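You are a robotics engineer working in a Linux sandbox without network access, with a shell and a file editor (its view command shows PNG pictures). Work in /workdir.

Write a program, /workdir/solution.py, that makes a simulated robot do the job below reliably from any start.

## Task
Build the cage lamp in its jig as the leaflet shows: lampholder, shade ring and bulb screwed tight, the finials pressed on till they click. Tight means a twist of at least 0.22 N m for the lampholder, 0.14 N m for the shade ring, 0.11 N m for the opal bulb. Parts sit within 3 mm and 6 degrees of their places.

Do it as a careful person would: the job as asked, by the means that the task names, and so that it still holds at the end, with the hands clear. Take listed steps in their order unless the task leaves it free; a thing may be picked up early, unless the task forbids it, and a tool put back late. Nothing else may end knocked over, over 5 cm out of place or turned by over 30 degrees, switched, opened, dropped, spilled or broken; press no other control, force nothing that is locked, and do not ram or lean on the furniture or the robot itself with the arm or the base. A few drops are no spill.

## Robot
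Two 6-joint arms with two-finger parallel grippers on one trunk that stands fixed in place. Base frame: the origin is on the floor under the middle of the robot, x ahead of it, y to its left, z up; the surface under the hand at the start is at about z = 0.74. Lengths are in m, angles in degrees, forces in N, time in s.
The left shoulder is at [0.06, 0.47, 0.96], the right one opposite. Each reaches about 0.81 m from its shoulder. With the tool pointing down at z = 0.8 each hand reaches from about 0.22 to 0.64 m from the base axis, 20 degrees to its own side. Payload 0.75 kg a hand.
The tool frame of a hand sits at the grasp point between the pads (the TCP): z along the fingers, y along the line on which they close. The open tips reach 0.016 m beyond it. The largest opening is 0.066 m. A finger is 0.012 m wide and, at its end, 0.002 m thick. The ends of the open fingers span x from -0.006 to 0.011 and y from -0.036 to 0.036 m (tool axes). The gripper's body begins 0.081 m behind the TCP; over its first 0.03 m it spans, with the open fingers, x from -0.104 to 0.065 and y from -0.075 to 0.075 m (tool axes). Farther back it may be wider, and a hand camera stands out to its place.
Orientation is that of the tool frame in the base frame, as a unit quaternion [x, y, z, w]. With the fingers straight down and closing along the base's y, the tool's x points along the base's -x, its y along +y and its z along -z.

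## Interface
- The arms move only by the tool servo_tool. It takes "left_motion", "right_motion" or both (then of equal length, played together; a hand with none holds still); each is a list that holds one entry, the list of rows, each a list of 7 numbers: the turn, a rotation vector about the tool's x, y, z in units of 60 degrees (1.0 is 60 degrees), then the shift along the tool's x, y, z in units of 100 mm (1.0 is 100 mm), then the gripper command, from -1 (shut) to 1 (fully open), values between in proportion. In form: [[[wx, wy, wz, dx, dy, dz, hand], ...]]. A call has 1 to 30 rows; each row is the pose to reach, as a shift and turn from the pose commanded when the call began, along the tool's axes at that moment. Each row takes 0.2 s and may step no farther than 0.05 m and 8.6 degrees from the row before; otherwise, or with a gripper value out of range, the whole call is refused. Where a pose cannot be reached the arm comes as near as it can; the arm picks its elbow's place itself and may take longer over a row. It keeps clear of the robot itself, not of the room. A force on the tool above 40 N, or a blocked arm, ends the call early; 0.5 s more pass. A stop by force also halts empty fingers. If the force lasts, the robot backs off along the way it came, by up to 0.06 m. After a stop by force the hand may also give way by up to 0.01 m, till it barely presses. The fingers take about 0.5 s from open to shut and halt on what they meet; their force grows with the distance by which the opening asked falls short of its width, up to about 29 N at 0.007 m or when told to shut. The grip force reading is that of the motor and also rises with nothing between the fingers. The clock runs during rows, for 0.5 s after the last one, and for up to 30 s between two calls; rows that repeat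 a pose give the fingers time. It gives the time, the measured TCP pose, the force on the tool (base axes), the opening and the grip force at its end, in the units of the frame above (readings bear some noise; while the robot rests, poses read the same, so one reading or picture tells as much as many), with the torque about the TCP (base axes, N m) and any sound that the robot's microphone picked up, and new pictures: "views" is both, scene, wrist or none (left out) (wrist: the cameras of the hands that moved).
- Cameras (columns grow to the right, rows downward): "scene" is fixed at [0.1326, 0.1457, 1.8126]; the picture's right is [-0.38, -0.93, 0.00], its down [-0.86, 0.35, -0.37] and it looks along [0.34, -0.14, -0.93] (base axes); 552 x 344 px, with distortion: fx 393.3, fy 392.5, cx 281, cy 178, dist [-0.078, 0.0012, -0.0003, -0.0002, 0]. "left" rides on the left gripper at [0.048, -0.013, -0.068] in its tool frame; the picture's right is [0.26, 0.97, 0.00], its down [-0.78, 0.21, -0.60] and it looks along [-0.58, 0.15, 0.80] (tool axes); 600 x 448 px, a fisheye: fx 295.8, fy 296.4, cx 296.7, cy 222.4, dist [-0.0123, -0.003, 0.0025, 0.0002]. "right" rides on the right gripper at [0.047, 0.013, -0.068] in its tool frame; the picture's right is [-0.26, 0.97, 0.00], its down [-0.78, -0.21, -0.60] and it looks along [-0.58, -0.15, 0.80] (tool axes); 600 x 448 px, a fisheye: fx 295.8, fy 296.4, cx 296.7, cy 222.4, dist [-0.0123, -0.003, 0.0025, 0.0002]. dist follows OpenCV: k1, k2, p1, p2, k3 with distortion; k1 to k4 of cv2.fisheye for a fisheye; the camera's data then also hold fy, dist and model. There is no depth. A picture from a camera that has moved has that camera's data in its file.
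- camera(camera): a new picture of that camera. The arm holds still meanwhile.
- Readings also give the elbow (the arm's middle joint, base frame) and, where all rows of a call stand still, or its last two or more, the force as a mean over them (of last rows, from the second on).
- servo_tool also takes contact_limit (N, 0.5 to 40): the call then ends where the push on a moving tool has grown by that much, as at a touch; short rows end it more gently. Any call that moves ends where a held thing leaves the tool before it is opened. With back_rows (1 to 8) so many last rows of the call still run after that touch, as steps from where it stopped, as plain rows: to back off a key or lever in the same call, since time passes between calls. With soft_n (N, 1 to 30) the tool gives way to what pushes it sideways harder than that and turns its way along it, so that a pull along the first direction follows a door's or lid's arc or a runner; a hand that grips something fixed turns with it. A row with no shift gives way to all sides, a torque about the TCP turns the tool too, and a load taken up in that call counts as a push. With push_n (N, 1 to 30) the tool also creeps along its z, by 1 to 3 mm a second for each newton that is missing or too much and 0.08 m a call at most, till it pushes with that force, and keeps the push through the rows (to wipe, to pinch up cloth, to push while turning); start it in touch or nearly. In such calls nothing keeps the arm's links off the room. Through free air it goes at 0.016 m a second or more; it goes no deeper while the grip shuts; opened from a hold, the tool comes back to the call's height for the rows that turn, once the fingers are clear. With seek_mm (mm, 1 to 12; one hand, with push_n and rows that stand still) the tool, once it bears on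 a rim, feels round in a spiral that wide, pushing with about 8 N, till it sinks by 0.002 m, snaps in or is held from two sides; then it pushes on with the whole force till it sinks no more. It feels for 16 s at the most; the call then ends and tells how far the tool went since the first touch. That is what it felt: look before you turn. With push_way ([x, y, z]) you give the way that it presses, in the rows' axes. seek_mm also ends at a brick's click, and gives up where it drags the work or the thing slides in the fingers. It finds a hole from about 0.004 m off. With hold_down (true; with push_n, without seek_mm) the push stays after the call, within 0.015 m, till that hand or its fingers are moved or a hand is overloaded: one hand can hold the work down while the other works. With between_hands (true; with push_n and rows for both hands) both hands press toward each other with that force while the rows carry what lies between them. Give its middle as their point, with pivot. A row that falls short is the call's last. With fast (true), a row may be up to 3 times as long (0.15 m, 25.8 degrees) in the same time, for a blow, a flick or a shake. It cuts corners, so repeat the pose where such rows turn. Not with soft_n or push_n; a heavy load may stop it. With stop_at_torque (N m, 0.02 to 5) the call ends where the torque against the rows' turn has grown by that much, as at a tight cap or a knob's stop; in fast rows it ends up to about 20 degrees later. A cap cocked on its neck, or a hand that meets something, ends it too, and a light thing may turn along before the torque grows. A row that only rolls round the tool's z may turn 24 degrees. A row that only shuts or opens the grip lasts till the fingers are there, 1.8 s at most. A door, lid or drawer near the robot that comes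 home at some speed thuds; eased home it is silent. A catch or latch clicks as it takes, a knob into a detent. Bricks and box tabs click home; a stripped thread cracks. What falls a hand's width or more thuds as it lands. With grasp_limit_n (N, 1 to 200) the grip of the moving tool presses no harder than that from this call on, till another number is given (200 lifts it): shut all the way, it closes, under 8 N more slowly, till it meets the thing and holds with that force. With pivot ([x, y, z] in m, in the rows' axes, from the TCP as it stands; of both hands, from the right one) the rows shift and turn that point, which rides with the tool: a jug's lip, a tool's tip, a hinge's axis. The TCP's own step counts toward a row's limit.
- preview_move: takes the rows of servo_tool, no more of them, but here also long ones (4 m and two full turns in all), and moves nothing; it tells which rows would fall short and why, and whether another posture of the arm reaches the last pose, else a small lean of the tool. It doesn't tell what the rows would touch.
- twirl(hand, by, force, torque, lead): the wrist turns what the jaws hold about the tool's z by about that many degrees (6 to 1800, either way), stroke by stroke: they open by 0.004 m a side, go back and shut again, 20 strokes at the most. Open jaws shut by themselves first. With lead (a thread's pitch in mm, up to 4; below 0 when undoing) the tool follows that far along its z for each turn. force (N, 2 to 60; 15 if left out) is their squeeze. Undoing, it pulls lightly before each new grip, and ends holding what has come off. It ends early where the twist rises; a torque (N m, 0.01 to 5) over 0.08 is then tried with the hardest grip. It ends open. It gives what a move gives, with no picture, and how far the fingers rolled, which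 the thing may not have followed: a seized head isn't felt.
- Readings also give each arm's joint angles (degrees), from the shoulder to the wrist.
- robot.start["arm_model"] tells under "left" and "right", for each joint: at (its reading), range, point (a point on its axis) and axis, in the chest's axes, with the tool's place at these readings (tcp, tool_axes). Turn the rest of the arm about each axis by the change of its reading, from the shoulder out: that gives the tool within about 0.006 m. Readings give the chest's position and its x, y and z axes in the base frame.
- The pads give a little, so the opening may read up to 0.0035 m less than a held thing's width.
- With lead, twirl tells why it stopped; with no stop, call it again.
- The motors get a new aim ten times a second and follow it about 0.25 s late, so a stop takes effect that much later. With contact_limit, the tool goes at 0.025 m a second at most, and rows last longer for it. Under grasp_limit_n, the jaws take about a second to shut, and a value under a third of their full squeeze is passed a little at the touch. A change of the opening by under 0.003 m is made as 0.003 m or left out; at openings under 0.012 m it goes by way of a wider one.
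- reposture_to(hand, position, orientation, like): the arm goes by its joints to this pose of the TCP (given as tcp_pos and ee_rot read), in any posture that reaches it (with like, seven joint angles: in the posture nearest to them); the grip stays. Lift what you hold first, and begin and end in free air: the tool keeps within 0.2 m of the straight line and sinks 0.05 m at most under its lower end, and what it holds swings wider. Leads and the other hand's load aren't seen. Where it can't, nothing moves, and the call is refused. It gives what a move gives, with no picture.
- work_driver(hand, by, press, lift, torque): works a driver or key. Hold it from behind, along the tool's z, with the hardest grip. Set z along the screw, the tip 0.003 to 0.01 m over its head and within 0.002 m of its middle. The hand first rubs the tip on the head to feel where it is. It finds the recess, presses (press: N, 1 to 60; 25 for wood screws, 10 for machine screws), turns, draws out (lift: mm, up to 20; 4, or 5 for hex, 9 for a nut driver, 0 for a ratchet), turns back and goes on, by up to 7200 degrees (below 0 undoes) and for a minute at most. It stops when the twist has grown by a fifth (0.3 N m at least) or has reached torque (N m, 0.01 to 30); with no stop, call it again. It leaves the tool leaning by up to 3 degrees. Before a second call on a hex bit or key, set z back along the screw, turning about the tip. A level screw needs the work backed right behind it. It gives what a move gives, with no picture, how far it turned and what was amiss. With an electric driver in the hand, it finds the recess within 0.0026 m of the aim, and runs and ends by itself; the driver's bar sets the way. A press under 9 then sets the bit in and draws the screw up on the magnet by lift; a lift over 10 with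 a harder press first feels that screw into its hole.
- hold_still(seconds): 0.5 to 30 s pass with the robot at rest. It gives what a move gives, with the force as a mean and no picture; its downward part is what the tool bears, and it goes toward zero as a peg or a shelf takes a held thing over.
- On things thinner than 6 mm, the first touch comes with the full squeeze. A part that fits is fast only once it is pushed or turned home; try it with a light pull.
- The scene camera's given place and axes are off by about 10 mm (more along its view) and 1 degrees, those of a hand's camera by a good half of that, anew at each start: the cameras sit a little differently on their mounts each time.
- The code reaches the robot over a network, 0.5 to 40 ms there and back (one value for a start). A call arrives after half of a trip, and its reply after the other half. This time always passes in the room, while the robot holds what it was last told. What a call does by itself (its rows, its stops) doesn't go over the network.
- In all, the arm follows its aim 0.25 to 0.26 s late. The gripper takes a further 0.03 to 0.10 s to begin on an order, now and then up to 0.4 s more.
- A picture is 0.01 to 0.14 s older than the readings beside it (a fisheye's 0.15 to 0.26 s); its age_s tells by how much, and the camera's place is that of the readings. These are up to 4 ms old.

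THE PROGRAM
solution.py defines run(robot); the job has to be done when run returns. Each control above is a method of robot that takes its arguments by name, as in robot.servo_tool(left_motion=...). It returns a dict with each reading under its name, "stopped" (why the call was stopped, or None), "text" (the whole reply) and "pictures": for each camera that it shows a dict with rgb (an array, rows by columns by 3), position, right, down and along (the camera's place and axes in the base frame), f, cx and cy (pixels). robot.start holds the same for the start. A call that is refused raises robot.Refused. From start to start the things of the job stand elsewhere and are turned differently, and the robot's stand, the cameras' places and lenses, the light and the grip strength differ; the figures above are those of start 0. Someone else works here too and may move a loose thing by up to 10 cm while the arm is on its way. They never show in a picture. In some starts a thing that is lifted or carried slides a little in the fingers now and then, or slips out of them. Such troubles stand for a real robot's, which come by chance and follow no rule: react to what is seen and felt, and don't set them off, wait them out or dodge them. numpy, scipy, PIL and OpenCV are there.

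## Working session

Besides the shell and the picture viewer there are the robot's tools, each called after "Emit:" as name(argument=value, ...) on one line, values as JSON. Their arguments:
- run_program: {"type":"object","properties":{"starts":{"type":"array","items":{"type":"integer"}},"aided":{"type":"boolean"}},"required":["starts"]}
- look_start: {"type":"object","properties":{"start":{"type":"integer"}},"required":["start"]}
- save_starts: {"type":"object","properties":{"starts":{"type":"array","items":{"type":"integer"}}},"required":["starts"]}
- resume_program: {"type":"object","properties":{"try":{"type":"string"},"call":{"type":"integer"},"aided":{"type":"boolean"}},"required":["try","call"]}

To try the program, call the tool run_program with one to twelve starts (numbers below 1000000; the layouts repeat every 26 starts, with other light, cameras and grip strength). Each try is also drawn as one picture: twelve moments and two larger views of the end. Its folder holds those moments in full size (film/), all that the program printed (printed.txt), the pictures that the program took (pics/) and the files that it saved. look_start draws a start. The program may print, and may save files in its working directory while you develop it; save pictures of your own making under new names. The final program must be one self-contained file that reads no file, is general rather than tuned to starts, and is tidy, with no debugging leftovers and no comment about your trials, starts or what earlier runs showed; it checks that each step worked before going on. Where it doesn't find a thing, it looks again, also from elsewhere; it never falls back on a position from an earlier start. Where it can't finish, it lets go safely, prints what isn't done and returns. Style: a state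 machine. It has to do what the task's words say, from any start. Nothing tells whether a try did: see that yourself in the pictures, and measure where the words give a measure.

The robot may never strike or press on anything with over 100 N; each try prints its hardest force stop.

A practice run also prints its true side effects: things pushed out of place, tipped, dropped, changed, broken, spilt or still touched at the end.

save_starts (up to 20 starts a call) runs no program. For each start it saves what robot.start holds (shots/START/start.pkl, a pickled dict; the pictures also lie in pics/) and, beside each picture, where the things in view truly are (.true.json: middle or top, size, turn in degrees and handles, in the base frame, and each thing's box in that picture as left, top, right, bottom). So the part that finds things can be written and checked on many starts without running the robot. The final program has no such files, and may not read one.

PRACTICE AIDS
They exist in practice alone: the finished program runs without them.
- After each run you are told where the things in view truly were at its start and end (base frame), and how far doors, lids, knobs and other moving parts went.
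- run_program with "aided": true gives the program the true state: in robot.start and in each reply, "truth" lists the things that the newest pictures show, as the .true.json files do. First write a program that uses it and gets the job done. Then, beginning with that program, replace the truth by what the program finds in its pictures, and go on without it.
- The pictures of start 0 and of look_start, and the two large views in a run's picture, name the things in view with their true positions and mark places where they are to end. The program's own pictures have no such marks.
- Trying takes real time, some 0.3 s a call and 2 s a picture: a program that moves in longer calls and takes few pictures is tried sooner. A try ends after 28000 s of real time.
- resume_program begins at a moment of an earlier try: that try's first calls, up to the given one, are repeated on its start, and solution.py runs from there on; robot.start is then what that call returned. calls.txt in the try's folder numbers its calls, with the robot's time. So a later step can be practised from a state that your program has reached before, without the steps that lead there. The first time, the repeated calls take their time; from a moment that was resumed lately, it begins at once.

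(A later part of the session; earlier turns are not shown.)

```bash
cd /workdir; cat src/d_vision.py src/e_arm.py
```

```text
# --------------------------------------------------------------- measuring

def hidden(eye, points, spheres, depth):
    """Which points lie behind any of the spheres (rows of centre and radius)."""
    rays, ways = points - eye, spheres[:, :3] - eye
    far, near = norm(rays, axis=1), norm(ways, axis=1)
    rays, ways = rays / far[:, None], ways / near[:, None]
    size = np.arcsin(np.minimum(spheres[:, 3] / near, 1))
    middle = unit(rays.mean(0))
    reach = np.arccos(np.clip(rays @ middle, -1, 1)).max()
    keep = (np.arccos(np.clip(ways @ middle, -1, 1)) < reach + size) & (near < far.max()) & (size < 1.5)
    return ((rays @ ways[keep].T > np.cos(size[keep])) & (near[keep] < far[:, None] - depth)).any(1)


def visible_edges(thing, place, eye, spheres, most):
    """The edge points of a thing that show from an eye, and which of them are outlines."""
    s = thing.shape
    sight = unit(apply(inverse(place), eye) - s.points)
    facing = (s.faces * sight[:, None]).sum(-1) > 0.02
    outline = (facing[:, 0] != facing[:, 1]) | (s.marked & facing[:, 0])
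    keep = (outline | (facing.all(1) & s.sharp)) & (np.abs((s.ways * sight).sum(1)) < 0.93)
    index = np.flatnonzero(keep)
    index = index[np.unique(np.linspace(0, len(index) - 1, most).astype(int))]
    points = apply(place, s.points[index])
    own = np.c_[apply(place, s.beads), np.full(len(s.beads), 0.75 * BEAD)]
    depths = np.where(s.marked[index], 0.0005, 0.005)[:, None]
    index = index[~(hidden(eye, points, own, 0.007) | hidden(eye, points, spheres, depths))]
    return index, outline[index]


class Trace:
    """A thing's edges as one view should show them, and the steps in the picture across each."""

    PEAKS, ROUGHNESS = 5, 0.0002

    def __init__(self, view, thing, place, spheres, reach, most=300):
        s = thing.shape
        index, outline = visible_edges(thing, place, view.eye, np.vstack([spheres, view.robot]), most)
        seen = view.inside(view.project(apply(place, s.points[index])), 6)
        index, self.outline = index[seen], outline[seen]
        self.points = apply(place, s.points[index])
        self.pixels = view.project(self.points)
        slopes = (view.project(self.points[:, None] + 1e-5 * np.eye(3)) - self.pixels[:, None]) / 1e-5
        along, out = (np.einsum("ni,nij->nj", v[index] @ place[:3, :3].T, slopes) for v in (s.ways, s.outward))
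        along = unit(along)
        self.across = along[:, ::-1] * [1, -1]
        self.across *= np.where((self.across * out).sum(1) < 0, -1, 1)[:, None]
        self.slide = np.einsum("nij,nj->ni", slopes, self.across)
        self.scale = norm(self.slide, axis=1)
        self.steps, self.strengths = self.find_steps(view, along, reach, s.tones[index] * self.outline)
        self.strengths *= np.where(self.outline, 1, 0.5)[:, None]

    def find_steps(self, view, along, reach, tones):
        if not len(along):
            return np.zeros((2, 0, self.PEAKS))
        offsets = np.arange(-reach - 2, reach + 3)
        line = self.pixels[:, None] + offsets[:, None] * self.across[:, None]
        colours = sum(sample(view.rgb, line + k * along[:, None]) for k in (-1.2, 0, 1.2)) / 3
        change = (colours[:, 2:] - colours[:, :-2]) / 2
        size = norm(change, axis=-1)
        contrast = norm(change / (colours[:, 1:-1] + 30), axis=-1)
        strength = contrast ** 2 / (contrast ** 2 + 0.06 ** 2)
        strength *= np.where((change @ [0, 1, 2]) * tones[:, None] > 0, 0.35, 1)
        before, here, after = size[:, :-2], size[:, 1:-1], size[:, 2:]
        strength = strength[:, 1:-1] * (here > before) * (here >= after)
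        steps = offsets[2:-2] + (after - before) / np.maximum(4 * here - 2 * before - 2 * after, 1e-6)
        best = np.argsort(-strength, axis=1)[:, :self.PEAKS]
        return np.take_along_axis(np.clip(steps, -reach, reach), best, 1), np.take_along_axis(strength, best, 1)

    def agreement(self, offsets, width):
        """How well each step in the picture fits its edge, were the edges moved by offsets."""
        widths = np.hypot(width, self.ROUGHNESS * width ** 2 * self.scale)
        return self.strengths * np.exp(-0.5 * ((self.steps - offsets[:, None]) / widths[:, None]) ** 2)


def freedom(shift=0.0, tilt=0.0, spin=0.0, lift=0.0):
    """The ways that a thing may be off, as columns of twists about its middle: metres and degrees."""
    return np.diag([shift, shift, lift, rad(tilt), rad(tilt), rad(spin)])


def swings(thing, point, axes, angles):
    """The freedom of a thing to swing by some degrees about each of three axes through a point."""
    turns = axes.T * rad(angles)[:, None]
    return np.hstack([np.cross(turns, thing.middle - point), turns]).T


class Guess:
    """Things that move as one within the freedom of the first, and how much of each way they have used."""

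    def __init__(self, things, ways=freedom()):
        if len(things) == 1 and things[0].round:
            axis = things[0].place[:3, 2]
            ways = np.vstack([ways[:3], ways[3:] - np.outer(axis, axis @ ways[3:])])
        self.things, self.pivot = things, things[0].middle
        self.ways = ways[:, norm(ways, axis=0) > 1e-9]
        self.amounts = np.zeros(self.ways.shape[1])

    @property
    def move(self):
        twist = self.ways @ self.amounts
        return shifted(turned(np.eye(4), twist[3:], self.pivot), twist[:3])

    def traces(self, view, drift, screens, reach, most):
        return [Trace(view, thing, shifted(self.move @ thing.place, drift), screens[thing], reach, most)
                for thing in self.things]

    def slopes(self, trace):
        """How far each edge point moves across its edge in the picture with each way."""
        return np.hstack([trace.slide, np.cross(trace.points - apply(self.move, self.pivot), trace.slide)]) @ self.ways

    def search(self, views, drifts, screens):
        """Takes the amounts, up to two or three, at which most edges meet steps."""
        scale = max(view.focal[0] / norm(view.eye - self.pivot) for view in views)
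        slack = norm(self.ways[:3], axis=1).max() + self.things[0].shape.radius * norm(self.ways[3:], axis=1).max() / 2
        reach = int(np.clip(2.5 * slack * scale, 5, 40))
        traces = [trace for view, drift in zip(views, drifts)
                  for trace in self.traces(view, drift, screens, reach, 500 // max(2, len(views), len(self.things)))]
        slopes = np.float32(np.concatenate([self.slopes(trace) for trace in traces]))
        if len(slopes) < 8:
            return self.amounts
        grid, rows = np.arange(-reach - 4, reach + 4.5, 0.5), np.arange(len(slopes))
        steps, strengths = (np.concatenate([getattr(t, n) for t in traces]) for n in ("steps", "strengths"))
        chance = np.random.default_rng(0)
        tries = chance.normal(size=(2000, len(self.amounts)))
        stride = 1 / np.sqrt((slopes ** 2).mean(0) * len(self.amounts) + 4)
        for width in np.geomspace(max(1.2, reach / 8), 1, 5):
            table = (strengths[..., None] * np.exp(-0.5 * ((steps[..., None] - grid) / width) ** 2)).max(1)
            cells = np.clip(2 * (np.float32(tries) @ slopes.T - grid[0]) + 0.5, 0, len(grid) - 1).astype(int)
            scores = table[rows, cells].mean(1) - (0.003 + 0.6 / len(slopes)) * (tries ** 2).sum(1)
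            best = tries[np.argsort(-scores)[:40]]
            spread = 1.5 * width * stride * chance.normal(size=(800, len(stride)))
            tries = np.vstack([best, np.repeat(best, 20, 0) + spread])
        self.amounts = best[0]
        return self.amounts


class Fit:
    """Sets the poses of some things so that their edges agree with the views. Each view may have
    drifted a little, which the landmarks among the things tell."""

    def __init__(self, guesses, views, spheres_without, drift=0.0006, landmarks=()):
        self.guesses, self.views, self.drift = guesses, views, drift
        self.screens = {thing: spheres_without(thing) for guess in guesses for thing in guess.things}
        self.drifts = np.zeros((len(views), 3))
        for k, view in enumerate(views if landmarks else ()):
            self.drifts[k] = drift * Guess(landmarks, freedom(drift, lift=drift)).search([view], [0], self.screens)
        for guess in guesses:
            if guess.ways.size:
                guess.search(views, self.drifts, self.screens)
        for _ in range(2):
            self.refine()
        self.places = {thing: guess.move @ thing.place for guess in guesses for thing in guess.things}

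    def refine(self):
        state = np.concatenate([guess.amounts for guess in self.guesses] + [self.drifts.ravel() / self.drift])
        ends = np.cumsum([0] + [len(guess.amounts) for guess in self.guesses] + [3] * len(self.views))
        blocks = []
        for k, guess in enumerate(self.guesses):
            for n, (view, drift) in enumerate(zip(self.views, self.drifts), len(self.guesses)):
                reach = int(np.clip(0.003 * view.focal[0] / norm(view.eye - guess.pivot), 6, 14))
                for thing, trace in zip(guess.things, guess.traces(view, drift, self.screens, reach, 300)):
                    slopes = np.zeros((len(trace.points), len(state)))
                    slopes[:, ends[k]:ends[k + 1]] = guess.slopes(trace)
                    slopes[:, ends[n]:ends[n + 1]] = trace.slide * self.drift
                    blocks.append((thing, trace, slopes))
        change = np.zeros(len(state))
        for width in (2, 2, 1.5, 1.2, 1, 0.8, 0.8, 0.8):
            normal, pull = np.eye(len(state)), -state
            for _, trace, slopes in blocks:
                fits = trace.agreement(slopes @ change, width)
                weights = 0.4 * trace.strengths * fits / (fits.sum(1, keepdims=True) + 0.1)
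                weights /= 1 + (trace.ROUGHNESS * trace.scale[:, None]) ** 2
                normal += slopes.T @ (slopes * weights.sum(1)[:, None])
                pull += slopes.T @ (weights * trace.steps).sum(1)
            change = np.linalg.solve(normal, pull)
        for k, guess in enumerate(self.guesses):
            guess.amounts = (state + change)[ends[k]:ends[k + 1]]
        self.drifts = (state + change)[ends[len(self.guesses)]:].reshape(-1, 3) * self.drift
        self.spread = np.linalg.inv(normal)[:ends[len(self.guesses)], :ends[len(self.guesses)]]
        self.seen, met = Counter(), Counter()
        for thing, trace, slopes in blocks:
            self.seen[thing] += trace.outline.sum()
            met[thing] += trace.agreement(slopes @ change, 1.2).max(1)[trace.outline].sum()
        self.support = {thing: met[thing] / (count + 3) for thing, count in self.seen.items()}

    def doubt(self, thing, base, point):
        """The level shift by which a point of a thing is least sure against a base."""
        shifts = np.vstack([((thing in guess.things) - (base in guess.things))
                            * (guess.ways[:3].T + np.cross(guess.ways[3:].T, point - guess.pivot))
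                            for guess in self.guesses])[:, :2]
        sizes, ways = np.linalg.eigh(shifts.T @ self.spread @ shifts)
        return np.r_[np.sqrt(sizes[-1]) * ways[:, -1], 0]
# -------------------------------------------------------------------- arms

LOWEST, HIGHEST = rad([-150, -95, 30, -165, 9, -168]), rad([150, 69.6, 165, 165, 117, 168])
LEVERS = np.array([0.6, 0.6, 0.45, 0.15, 0.25, 0.12])
OPEN, STAND_OFF = 0.066, 0.05


def jacobian(side, q):
    """How the TCP's shift and turn follow from the joints."""
    place, axes = chain(side, q + 1e-6 * np.vstack([np.zeros(6), np.eye(6)]))[2:]
    return np.hstack([place[1:] - place[0], rotvec(axes[1:] @ axes[0].T)]).T / 1e-6


def travel(a, b):
    return norm((a - b) * LEVERS, axis=-1)


def opening_for(width):
    return OPEN if width > 0.045 else width + 0.018


class Arm:
    """Moves one arm. Each joint sticks until its aim leads it by the edge of a friction band,
    so aims are set ahead by that edge while it moves and in the band's middle at rest."""

    STIFFNESS = np.array([43.0, 220.0, 227.0, 60.0, 37.0, 10.0])
    BAND = rad([0.16, 0.72, 0.38, 0.22, 0.25, 0.2])
    ASTRAY = rad([1.3, 2.3, 1.6, 2, 2, 2])

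    def __init__(self, cell, side):
        self.cell, self.side = cell, side
        self.linkage = Linkage(side)
        self.middle = rad([0, -1.05, -0.42, 0, 0, 0])
        self.opening, self.load, self.grip, self.held = OPEN, None, None, None
        self.q = self.aim = self.width = self.force = self.torque = None
        self.troubles = []

    @property
    def tool(self):
        return self.linkage.tool(self.q)

    @property
    def other(self):
        return next(arm for arm in self.cell.arms if arm is not self)

    @property
    def emptied(self):
        """Whether the load has slipped out of the fingers."""
        return bool(self.load) and self.width < 0.4 * self.held

    def spheres(self, q=None, opening=None, loaded=True):
        """The arm, its hand and its load as spheres, in one posture or many."""
        q, link = self.q if q is None else q, self.linkage
        hand = hand_balls(max(self.opening, self.width) if opening is None else opening)
        if self.load and loaded:
            hand = np.vstack([hand, placed(self.grip, self.load.shape.coarse)])
        elbow, wrist, tcp, axes = chain(self.side, q + link.errors[:6])
        shares = np.linspace(0, 1, 8)[:, None]
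        centres = np.concatenate([shoulder(self.side) + shares[3:] * (elbow - shoulder(self.side))[..., None, :],
                                  elbow[..., None, :] + shares * (wrist - elbow)[..., None, :],
                                  tcp[..., None, :] + hand[:, :3] @ np.swapaxes(axes, -1, -2)], -2)
        radii = np.r_[np.full(13, 0.045), hand[:, 3]]
        return np.concatenate([apply(link.foot(), centres), np.broadcast_to(radii[:, None], centres.shape[:-1] + (1,))], -1)

    def strain(self, q):
        """How awkward postures are: infinite out of range, and higher near those that have led to trouble."""
        excess = np.stack([(q[..., 1] - rad(60)) / rad(8), (rad(60) - q[..., 2]) / rad(22), (rad(35) - q[..., 4]) / rad(20)])
        cost = ((np.maximum(excess, 0) ** 2).sum(0) + (q[..., 3] / rad(110)) ** 2 + (q[..., 5] / rad(150)) ** 4
                + sum(1.5 * np.exp(-(travel(q, trouble) / 0.08) ** 2) for trouble in self.troubles))
        return np.where(((q > LOWEST) & (q < HIGHEST)).all(-1), cost, np.inf)

    def joints(self, tools):
        path = self.linkage.joints(np.array(tools))
        if not np.isfinite(path).all():
            raise Setback(f"the {self.side} arm cannot reach a pose")
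        return path

    def before(self, tools, share=1.0):
        """Poses in front of grips: drawn back along the fingers, or partly upward where that would straighten the wrist."""
        straight = (self.linkage.joints(backed(tools, STAND_OFF))[..., 4] < rad(16)) & (np.abs(tools[..., 2, 1]) < 0.2)
        return np.where(straight[..., None, None], raised(backed(tools, 0.015 * share), 0.04 * share), backed(tools, STAND_OFF * share))

    def read(self, reply):
        self.q = backward(self.side, told_pose(reply, self.side))
        self.width = reply[self.side + "_width"]
        self.force, self.torque = (np.array(reply[self.side + key]) for key in ("_ft_force", "_torque"))
        if self.load:
            self.load.place = self.tool @ self.grip

    def led(self, q, steps=0.0):
        """The aims for postures that are reached by the given steps of the joints."""
        burden = rad([0, 0.8, 0, 0, 0, 0]) * np.clip(np.sin(q[..., 1:2]) - 0.33, -0.3, None)
        return q + self.middle - burden + (self.BAND + burden) * np.clip(steps / rad(0.01), -1, 1)

    def take_aim(self):
        """Puts the commanded pose, which no reading tells, at a known place."""
        self.aim = self.led(np.clip(self.q, LOWEST, HIGHEST))
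        t = forward(self.side, self.aim)
        with suppress(self.cell.robot.Refused):
            self.cell.call("reposture_to", hand=self.side, position=t[:3, 3].tolist(),
                           orientation=Rotation.from_matrix(t[:3, :3]).as_quat().tolist(),
                           like=np.insert(np.degrees(self.aim), 2, 0).tolist())

    def halt(self, reason):
        self.take_aim()
        raise Stopped(f"the {self.side} arm {reason}")

    def play(self, aims, **options):
        """Runs through joint aims, one a row."""
        steps = []
        for before, aim in zip([self.aim] + list(aims), aims):
            far, wide = apart(forward(self.side, before), forward(self.side, aim))
            count = int(max(far / 0.047, wide / rad(8.2))) + 1
            steps += list(np.linspace(before, aim, count + 1)[1:])
        for part in np.array_split(np.array(steps), -(-len(steps) // 30)):
            origin = inverse(forward(self.side, self.aim))
            moves = [origin @ forward(self.side, aim) for aim in part]
            rows = [np.r_[rotvec(t[:3, :3]) / rad(60), t[:3, 3] / 0.1, 2 * self.opening / OPEN - 1].tolist() for t in moves]
            reply = self.cell.call("servo_tool", **{self.side + "_motion": [rows]}, **options)
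            self.aim = part[-1]
            if self.emptied:
                self.halt(f"lost the {self.load.name}")
            if reply["stopped"]:
                self.halt(reply["stopped"])
            if "out of reach" in reply["text"]:
                self.troubles.append(self.q)
                self.halt("fell short of a pose")

    def aims_along(self, path, pace):
        """Aims that lead the arm along a path of joint angles at up to pace metres a row."""
        length = np.r_[0, np.cumsum(norm(np.diff(path, axis=0) * [0.55, 0.55, 0.4, 0.25, 0.3, 0.25], axis=1))]
        shares = np.linspace(0, 1, int(1.2 * length[-1] / pace) + 2)
        shares -= 0.5 * np.sin(2 * np.pi * shares) / (2 * np.pi)
        points = np.array([np.interp(shares * length[-1], length, column) for column in np.transpose(path)]).T
        aims = list(self.led(points[1:], np.diff(points, axis=0)))
        return aims + aims[-1:] * 2

    def follow(self, path, pace):
        self.play(self.aims_along(np.vstack([self.q, path]), pace) + [self.led(path[-1])])

    def slide(self, target, pace=0.015):
        """Moves the tool in a straight line. Joints that are nearly right already are left at rest."""
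        far, wide = apart(self.tool, target)
        shares = np.linspace(0, 1, int(far / 0.01 + wide / 0.1) + 2)[1:]
        path = self.joints([between(self.tool, target, share) for share in shares])
        self.follow(np.where(np.abs(path - self.q).max(0) * LEVERS < 0.0008, self.q, path), pace)

    def arrive(self, goal):
        """Checks a move through free air, and shifts the bands' middles by a part of what it fell short."""
        if (np.abs(goal - self.q) > self.ASTRAY).any():
            self.halt("did not get to its goal")
        self.middle = self.middle + np.clip(goal - self.q, -self.BAND, self.BAND) * [0.05, 0.3, 0.2, 0.05, 0.1, 0.05]

    def settle(self, target, point, beside, above):
        """Moves the tool to a pose through free air, until a point that rides with it is that near to its place."""
        for _ in range(4):
            off = apply(self.tool @ inverse(target), point) - point
            if norm(off[:2]) < beside and abs(off[2]) < above and apart(self.tool, target)[1] < rad(1):
                break
            self.slide(target)
            self.arrive(self.joints(target))

    def move_fingers(self, opening):
        self.opening = opening
        for _ in range(2):
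            with suppress(Stopped):
                return self.play([self.aim], grasp_limit_n=200)

    def take(self, thing, grip):
        self.load, self.grip, self.held = thing, grip, self.width
        thing.place = self.tool @ grip

    def slack(self):
        """The ways that the load may have swung or slid between the pads."""
        axes = self.tool[:3, :3]
        return np.hstack([swings(self.load, self.tool[:3, 3], axes, (3, 2, 1.5) if self.load.name == "hoop" else (1.2, 3.5, 1.5)),
                          np.vstack([axes * (0.002, 0.0015, 0.002), np.zeros((3, 3))])])

    def let_go(self, width):
        """Opens the fingers from a thing of that width and draws them back."""
        self.load = None
        self.move_fingers(opening_for(width))
        self.slide(self.before(self.tool), 0.02)

    def push(self, force):
        """How far the aims have to lie beyond a posture for the tool to bear down with a force."""
        return -force * jacobian(self.side, self.q)[2] / self.STIFFNESS

    def bear(self, tools, force, **options):
        """Leads the tool through poses, one a row, while it bears down with a force."""
        path = self.joints(tools)
        self.play(self.led(path, np.diff(np.vstack([self.q, path]), axis=0)) + self.push(force), **options)

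    def press(self, tool, point, force, wiggle):
        """Bears down with a force beyond the shoulder's friction, wiggles by some degrees about a point, and eases off."""
        circle = [turned(tool, polar(rad(wiggle), angle), point) for angle in np.linspace(0, 7, 4 + 2 * wiggle)]
        shares = np.r_[0.3, 0.6, 0.8, np.ones(len(circle)), 0.6, 0.3, 0][:, None]
        self.play(self.led(self.joints([tool] * 3 + circle + [tool] * 3), shares * np.eye(6)[1]) + shares * self.push(force))

    def stab(self, tool, point, way, tilt):
        """Lifts the load off a rim, tips it about a point of it so that its edge toward way dips, sets it
        down a little short, pushes it on along way and rights it."""
        tipped = turned(tool, tilt * np.cross(UP, way), point)
        off = self.joints(raised(self.tool, 0.003 + max((tipped - self.tool)[2, 3], 0)))
        path = self.joints([shifted(t, height * UP + slide * way) for t, height, slide in (
            (tipped, 0.004, -0.0015), (tipped, -0.0015, -0.0015), (tipped, -0.005, 0.001), (tool, -0.006, 0))])
        self.play(self.aims_along([self.q, off, path[0]], 0.007) + self.aims_along(path, 0.004) + [self.led(path[-1])])

    def rock(self, tool, point, way, stroke, tilt):
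        """Tips the load about a point so that its edge toward way dips, draws it along way from
        stroke[0] to stroke[1] until that edge meets a wall, and rights it there."""
        def at(slide, share, height=0.0):
            return shifted(turned(tool, share * tilt * np.cross(UP, way), point), slide * way + height * UP)

        self.slide(at(stroke[0], 1, 0.003), 0.01)
        self.bear([at(stroke[0], 1, 0.001), at(stroke[0], 1)] + [at(slide, 1) for slide in np.linspace(*stroke, 7)]
                  + [at(stroke[1], share) for share in (0.7, 0.4, 0.1, -0.2, -0.2)]
                  + [at(stroke[1] * share, 0, -0.001) for share in (0.6, 0.3, 0)], 3.5)
```

```bash
cd /workdir; cat src/f_plan.py src/g_parts.py src/h_find.py
```

```text
# ---------------------------------------------------------------- planning

class Obstacles:
    """A floor, the robot's slab and a set of spheres, to keep other spheres away from."""

    SIGHT = 0.035

    def __init__(self, spheres, floor=TABLE):
        self.floor = floor
        sizes = BEAD * 1.5 ** np.ceil(np.log(np.maximum(spheres[:, 3] / BEAD, 1)) / np.log(1.5) - 0.2)
        self.groups = [(cKDTree(spheres[sizes == size, :3], leafsize=32, balanced_tree=False),
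                        spheres[sizes == size, 3].max()) for size in np.unique(sizes)]

    def gaps(self, spheres, headroom=1.0):
        """The room around each sphere; of its height over the floor only one part in headroom counts."""
        centres, radii = spheres[..., :3], spheres[..., 3]
        gaps = np.minimum((centres[..., 2] - self.floor - radii) / headroom, self.SIGHT)
        gaps = np.minimum(gaps, norm(np.maximum(centres[..., ::2] - SLAB, 0), axis=-1) - radii)
        for tree, size in self.groups:
            reach = radii + size + self.SIGHT
            near = ((centres > tree.mins - reach[..., None]) & (centres < tree.maxes + reach[..., None])).all(-1)
            for batch in (near & (radii < 0.01), near & (radii >= 0.01)):
                if batch.any():
                    found = tree.query(centres[batch], eps=0.05, distance_upper_bound=reach[batch].max())[0]
                    gaps[batch] = np.minimum(gaps[batch], found - size - radii[batch])
        return gaps

    def crowding(self, spheres):
        """A cost for each set of a hand's spheres: infinite if any of them has too little room."""
        radii = spheres[..., 3]
        room = self.gaps(spheres) - 0.0005 - 0.3 * np.minimum(radii, 0.025)
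        cost = 2 * (np.clip(1 - room / np.minimum(0.02, 2 * radii), 0, 1) ** 2 * np.where(radii > 0.005, 1, 0.4)).max(-1)
        return np.where(room.min(-1) > 0, cost, np.inf)


def clearance(one, other):
    """The least gap between two sets of spheres."""
    return (cdist(one[:, :3], other[:, :3]) - one[:, 3:] - other[:, 3]).min()


def shortest(lengths):
    """The shortest way from node 0 to node 1."""
    total, after = lengths[:, 1].copy(), np.ones(len(lengths), int)
    total[1] = 0
    for _ in range(5):
        ways = lengths + total
        better = ways.min(1) < total
        total, after = np.where(better, ways.min(1), total), np.where(better, ways.argmin(1), after)
    path = [0]
    while path[-1] != 1:
        path.append(after[path[-1]])
    return path


def route(arm, goal, obstacles, margin=0.022):
    """A short path of postures to the goal that keeps a margin, less so next to its ends."""
    def gaps(postures):
        return obstacles.gaps(arm.spheres(postures), headroom=3)

    def clear(a, b):
        path = np.linspace(a, b, int(travel(a, b) / 0.012) + 3)[1:-1]
        for part in (path[2::5], np.delete(path, np.s_[2::5], 0)):
            need = np.minimum((spare + 4 * margin * travel(part[:, None], ends)[..., None]).min(1), margin)
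            if (gaps(part) < need).any():
                return False
        return True

    ends = np.array([arm.q, goal])
    spare = gaps(ends) - 0.002
    if clear(*ends):
        return ends[1:]
    tools = [arm.linkage.tool(q) for q in ends]
    for count in (30, 200):
        stops = [raised(backed(t, back), height) for t in tools
                 for height, back in ((0.04, 0), (0.09, 0), (0.16, 0), (0.24, 0), (0, 0.06), (0.06, 0.06), (0.12, 0.12))]
        stops += [shifted(t, by) for t in tools for by in CHANCE.normal([0, 0, 0.06], 0.05, (count // 3, 3))]
        for share in CHANCE.uniform(-0.1, 1.1, count):
            t = shifted(between(*tools, share), CHANCE.normal([-0.04, 0, 0.1], 0.09))
            stops.append(turned(t, CHANCE.normal(0, 0.3, 3), t[:3, 3]))
        nodes = arm.linkage.joints(np.array(stops))
        mixes = nodes[CHANCE.integers(len(nodes), size=(2, count))]
        nodes = np.vstack([nodes, np.hstack([mixes[0, :, :3], ends[CHANCE.integers(2, size=count), 3:]]), mixes.mean(0)])
        nodes = nodes[np.isfinite(arm.strain(nodes))]
        nodes = np.vstack([ends, nodes[gaps(nodes).min(-1) > margin]])
        lengths, passed = travel(nodes[:, None], nodes) + 0.03, set()
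        for _ in range(2 * count + 40):
            path = shortest(lengths)
            for i, j in zip(path, path[1:]):
                if (i, j) not in passed and not clear(nodes[i], nodes[j]):
                    lengths[i, j] = lengths[j, i] = 1e3
                    lengths[[i, j]] += 0.02
                    break
                passed.add((i, j))
            else:
                return nodes[path[1:]]
    return None


def viewpoints(arm, points, obstacles, screens, far=0.15, dip=rad(28), beside=()):
    """Postures from which the arm's camera sees the points past the screens, best first and each
    with its cost. They look from other sides than the views beside."""
    count, centre = 2500, points.mean(0)
    lens = arm.linkage.lens()
    yaws, dips = CHANCE.uniform(-np.pi, np.pi, count), CHANCE.uniform(rad(8), rad(85), count)
    eyes = centre - far * CHANCE.uniform(1, 1.9, (count, 1)) * polar(np.cos(dips), yaws, -np.sin(dips))
    axes = tool_axes(yaws + CHANCE.normal(0, 0.25, count), np.pi / 2 - dips - CHANCE.uniform(0.1, 0.85, count))
    tools = np.concatenate([arm.tool[None], pose(eyes - axes @ lens[:3, 3], axes)])
    postures = np.vstack([arm.q, arm.linkage.joints(tools[1:])])
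    cameras = tools @ lens
    sight = centre - cameras[:, :3, 3]
    costs = (0.4 * arm.strain(postures) + 1.2 * np.abs(np.log(norm(sight, axis=1) / far)) + 0.8 * travel(postures, arm.q)
             + 1.5 * (np.arcsin(-unit(sight)[:, 2]) - dip) ** 2 + 2 * (1 - (unit(sight) * cameras[:, :3, 2]).sum(1)))
    for view in beside:
        alike = (unit(sight[:, :2]) @ unit((centre - view.eye)[:2])) ** 2
        costs += np.where((alike > 0.8) & (view.linkage is arm.linkage), np.inf, 1.2 * alike)
    costs[0] -= 0.3
    order = np.argsort(np.nan_to_num(costs, nan=np.inf))[:min(400, np.isfinite(costs).sum())]
    order = order[obstacles.gaps(arm.spheres(postures[order], OPEN), headroom=1.5).min(-1) > 0.02][:100]
    for k in order:
        rays = unit(apply(inverse(cameras[k]), points))
        lost = hidden(cameras[k, :3, 3], points, np.vstack([screens, placed(tools[k], fingers(OPEN))]), 0.008)
        costs[k] += 4 * (lost | (rays[:, 2] < 0.55) | (np.abs(rays[:, 1]) > 0.65)).mean()
    return [(costs[k], postures[k]) for k in sorted(order, key=costs.__getitem__)]


class Grips:
    """The ways to hold a kind of thing, as tool poses in its frame: a row for each style,
    and in it a copy for each turn that leaves the thing looking the same."""

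    PAD = 0.003
    ANGLES = rad(np.r_[np.arange(-180, 180, 12), np.outer((1, -1), (30, 40, 44, 52, 56)).ravel()])

    def __init__(self, shape, turns, pinches):
        own = cKDTree(shape.beads)
        styles = []
        for point, axis, width, depth, cost in pinches:
            across = unit(np.array(axis, float))
            down = unit(across * across[2] - UP)
            hand = hand_balls(opening_for(width / 1000))
            for angle in self.ANGLES:
                along = turn(across * angle) @ down
                axes = np.c_[np.cross(across, along), across, along]
                t = pose(np.array(point) / 1000 - axes @ [self.PAD, 0, depth / 1000], axes)
                way_in = np.vstack([placed(backed(t, back), hand) for back in np.linspace(0, STAND_OFF, 6)])
                shut = placed(t, fingers(width / 1000))
                if ((own.query(way_in[:, :3])[0] > BEAD + 1.15 * way_in[:, 3]).all()
                        and (own.query(shut[:, :3])[0] > 0.0005 + shut[:, 3]).all()):
                    styles.append((t, width / 1000, cost))
        poses, self.widths, self.costs = (np.array(column) for column in zip(*styles))
        self.turns = pose(axes=rot(2, 2 * np.pi * np.arange(turns) / turns))
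        self.poses = self.turns @ poses[:, None]

    def including(self, hold, width):
        """These grips and one more style."""
        more = copy(self)
        more.poses = np.concatenate([self.poses, [self.turns @ hold]])
        more.widths, more.costs = np.r_[self.widths, width], np.r_[self.costs, 0]
        return more

    def costs_at(self, arm, place, lift, obstacles):
        """What it costs the arm to take the thing from a place or to leave it there, with each grip,
        if the thing has to rise by lift to come free."""
        tools = place @ self.poses
        stages = [tools, arm.before(tools), raised(tools, lift), arm.before(tools, 0.5)]
        postures = arm.linkage.joints(np.array(stages))
        costs = arm.strain(postures).max(0) + self.costs[:, None] / 2
        costs[(np.ptp(postures, axis=0) > 1.5).any(-1)] = np.inf
        for width in np.unique(self.widths):
            crowding = np.zeros(costs.shape)
            for stage in postures:
                chosen = np.isfinite(costs + crowding) & (self.widths == width)[:, None]
                spheres = arm.spheres(stage[chosen], opening_for(width), loaded=False)
                crowding[chosen] = np.maximum(crowding[chosen], obstacles.crowding(spheres))
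            costs += crowding
        return costs
# ------------------------------------------------------------------- parts

def round_pinches(width, *levels, yaws=(0,)):
    """Pinches across a round thing; a level is a height, a depth in the fingers and a cost."""
    return [((0, 0, height), polar(1, rad(yaw)), width, depth, cost) for height, depth, cost in levels for yaw in yaws]


def rib_pinches():
    """Pinches across a rib, the better the nearer to its foot; those with the very tips are for one that lies."""
    pinches = []
    for piece, share, depth, cost in ((1, 0.5, 5, 0), (2, 0.15, 5, 0.2), (2, 0.45, 5, 0.3), (2, 0.75, 5, 0.5), (3, 0.3, 5, 0.7),
                                      (3, 0.75, 5, 1), (4, 0.6, 5, 1.3), (1, 0.4, 13.5, 2.5), (2, 0.2, 13.5, 2.5)):
        start, end = RIB_PATH[piece:piece + 2]
        for axis, width in ((np.cross(end - start, (0, 1, 0)), 5), (np.array([0, 1, 0]), 4))[:1 if depth > 10 else 2]:
            pinches += [(start + share * (end - start), sign * axis, width, depth, cost) for sign in (1, -1)]
    return pinches


# For each kind of part: how many turns about its axis leave it looking the same, and where it is pinched.
HOLDS = {
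    "cord grip": (6, round_pinches(14, (52, 3, 0), (68, 3, 0.6), yaws=(30,))),
    "collar": (24, round_pinches(54, (9, 10, 0), (11, 11, 0.3))),
    "hub": (6, round_pinches(29, (34, 10, 0), (36, 11, 0.5), yaws=(0, 15, 30, 45))),
    "lampholder": (24, round_pinches(38, (38, 4, 0), (28, 6, 0.2))),
    "sleeve": (24, round_pinches(44, (32, 4, 0))),
    "shade ring": (24, round_pinches(54, (7, 12, 0), (9, 12, 0.5))),
    "bulb": (24, round_pinches(51, (75, 2, 0)) + round_pinches(26, (13, 8, 1.5))
             + [((0, 0, 76), (0.95, 0, slant), 51, 7, 1) for slant in (0.31, -0.31)]),
    "rib": (1, rib_pinches()),
    "hoop": (6, [(polar(76.3, rad(at), 2.5), polar(sign, rad(at)), 9, 8, abs(at - 30) / 40)
                 for at in (20, 30, 40) for sign in (1, -1)]),
    "finial": (24, round_pinches(15, (9, 12.5, 0), (10, 12.5, 0.5))),
}
RIB_HOMES = [pose((0.0198, 0.165 + 0.05 * k, 0.026), rot(1, rad(2.85))) for k in range(6)]
GRIP_HOME, BULB_HOME = pose((0.105, -0.195, 0.004)), pose((0.105, -0.381, 0.004))
RAISED = [box(-60, 60, -60, 60, 0, 33), box(70, 140, -420, -160, 0, 26), box(-10, 50, 135, 445, 0, 26),
          box(-165, 35, -395, -305, 0, 14)]
NOTHING = np.zeros((0, 4))

# Shares of a thing's outline that the pictures must show: to find it, and to find it again close by.
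SURE, LIKELY = 0.5, 0.38


def resting(name, shift):
    """The freedom of a thing that lies loose."""
    if name in ("hoop", "rib", "cord grip", "bulb"):
        return freedom(shift, 2, 5, 0.001)
    return freedom(shift, spin=7)


def seated(thing):
    """The freedom of a part on its seat."""
    if thing.name == "rib":
        return np.hstack([swings(thing, thing.place[:3, 3], thing.place[:3, :3], (1, 1.5, 2.5)), freedom(0.0005, lift=0.001)])
    return freedom(0.001, 1.5, 3, 0.002)


def symmetry(name):
    return HOLDS[name][0] if name in HOLDS else 1


@cache
def shape_of(name):
    return SHAPES[name]()


@cache
def grips_of(name):
    return Grips(shape_of(name), *HOLDS[name])


class Thing:
    def __init__(self, name, place=None):
        self.name, self.place = name, place
        self.round = symmetry(name) > 6
        self.seat = None

    @property
    def shape(self):
        return shape_of(self.name)

    @property
    def grips(self):
        return grips_of(self.name)

    @property
    def middle(self):
        return apply(self.place, self.shape.middle)

    def spheres(self, place=None):
        beads = apply(self.place if place is None else place, self.shape.beads)
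        return np.c_[beads, np.full(len(beads), self.shape.bead)]
# ----------------------------------------------------------------- finding

BLACK = ((-1.05, 0.0, -0.07), (0.35, 0.1, 0.12))
BROWN = ((-0.82, 0.24, 0.12), (0.3, 0.08, 0.1))
BRASS = ((-0.55, 0.22, 0.45), (0.5, 0.15, 0.15))
WHITE = ((0.25, -0.09, -0.16), (0.14, 0.1, 0.1))

# For each kind of thing: its colour with its spread, and the turns about x that it can rest in.
LOOKS = {
    "leaflet": (WHITE, (0,)), "cord grip": (BRASS, (0, 86)), "collar": (BLACK, (0,)), "hub": (BROWN, (0,)),
    "lampholder": (WHITE, (0, 90)), "sleeve": (BRASS, (0, 90)), "shade ring": (BLACK, (0,)),
    "bulb": (WHITE, (80,)), "rib": (BLACK, (90, -90)), "hoop": (BLACK, (0,)), "finial": (BRASS, (0, 90)),
}


def likeness(view, pixels, colour):
    return np.exp(-0.5 * (((sample(view.tint, pixels) - colour[0]) / colour[1]) ** 2).sum(-1))


def rests(name):
    """The poses in which a kind of thing can rest on the origin: upright, on its side, or both."""
    shape = shape_of(name)
    for tilt in LOOKS[name][1]:
        rest = pose(axes=rot(0, rad(tilt)))
        yield shifted(rest, -np.r_[apply(rest, shape.middle)[:2], apply(rest, shape.points)[:, 2].min()]) if tilt else rest


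class Chart:
    """Maps of the table from above that show where several views see a colour at a height."""

    CELL = 0.003

    def __init__(self, views, low, high):
        self.views, self.maps = views, {}
        self.flat = np.stack(np.meshgrid(*(np.arange(a, b, self.CELL) for a, b in zip(low, high)), indexing="ij"), -1)

    def map(self, colour, height):
        key = colour, round(height / 0.005)
        if key not in self.maps:
            points = np.dstack([self.flat, np.full(self.flat.shape[:2], TABLE + 0.005 * key[1])])
            total, count = np.zeros((2,) + points.shape[:2], np.float32)
            for view in self.views:
                near = norm(points - view.eye, axis=-1) < 0.6
                pixels = view.project(points[near])
                shown = view.shows(pixels)
                total[near] += shown * likeness(view, pixels, colour)
                count[near] += shown
            self.maps[key] = total / (count + 0.3)
        return self.maps[key]

    def spots(self, colour, beads, level, yaws, most, allowed):
        """The allowed places and yaws at which beads cover the colour best, each with its score."""
        height = min(beads[:, 2].max() * 0.7, 0.03)
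        half = int(norm(beads[:, :2], axis=1).max() / self.CELL) + 6

        def footprint(points):
            cells = np.zeros((2 * half + 1,) * 2, np.float32)
            cells[tuple(np.rint(points[:, :2].T / self.CELL).astype(int) + half)] = 1
            return cv2.morphologyEx(cells, cv2.MORPH_CLOSE, np.ones((5, 5)))

        scores = []
        for yaw in yaws:
            points = beads @ rot(2, yaw).T
            inner = footprint(points[points[:, 2] < 0.06])
            outer = cv2.dilate(inner, np.ones((9, 9))) * (1 - cv2.dilate(footprint(points), np.ones((3, 3))))
            kernel = inner / inner.sum() - 1.3 * outer / outer.sum()
            scores.append(cv2.filter2D(self.map(colour, level + height), -1, kernel, borderType=cv2.BORDER_CONSTANT))
        best, which = np.max(scores, 0), np.argmax(scores, 0)
        peaks = np.argwhere((best == cv2.dilate(best, np.ones((9, 9)))) & (best > 0.05))
        found = [(best[i, j], pose(np.r_[self.flat[i, j], TABLE + level], rot(2, yaws[which[i, j]]))) for i, j in peaks]
        return sorted((spot for spot in found if allowed(spot[1][:3, 3])), key=lambda spot: -spot[0])[:most]

    def guesses(self, name, levels, most, allowed):
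        """Likely poses of a kind of thing that rests at an allowed place on one of the levels.
        They come in groups that differ by turns or slides that hardly show on the chart."""
        found = []
        for rest in rests(name):
            lying, beads = rest[2, 2] < 1, apply(rest, shape_of(name).beads)
            yaws = rad(np.arange(0, 360, 15) if lying else np.arange(-21, 22, 3) if name == "leaflet" else [0])
            turns = rad([0, 180] if lying else [0, 15, 30, 45] if symmetry(name) == 6 else [0])
            slides = np.outer(np.arange(-0.24, 0.25, 0.04) if name == "leaflet" else [0], (0, 1, 0))
            spots = [spot for level in levels for spot in self.spots(LOOKS[name][0], beads, level, yaws, most, allowed)]
            found += [place @ pose(slides, rot(2, turns)) @ rest for _, place in sorted(spots, key=lambda spot: -spot[0])[:most]]
        return found

    def jig_guesses(self):
        """Likely poses of the jig, from the row of rib feet beside it."""
        feet = np.vstack([np.r_[home[:2, 3], 0.04] + ring(0.003, 0, 8) for home in RIB_HOMES])
        return [place for _, place in self.spots(BLACK, feet, 0, rad(np.arange(-9, 10, 1.5)), 5, any)]


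def best_views(views, point, most=5):
    seeing = [view for view in views if view.shows(view.project(point[None]))[0]]
    return sorted(seeing, key=lambda view: norm(view.eye - point))[:most]


def try_guess(name, guess, ways, views, spheres):
    """How well a thing near a guessed pose agrees with the views, and the pose that agrees best."""
    thing = Thing(name, guess)
    views = best_views(views, thing.middle)
    if not views:
        return 0.0, guess
    fit = Fit([Guess([thing], ways)], views, lambda _: spheres)
    support, place = fit.support[thing], fit.places[thing]
    if name == "finial":  # So small an outline fits many a speck.
        support *= min(1, np.mean([likeness(view, view.project(apply(place, thing.shape.beads)), BRASS) for view in views]) / 0.45)
    return support, place
```

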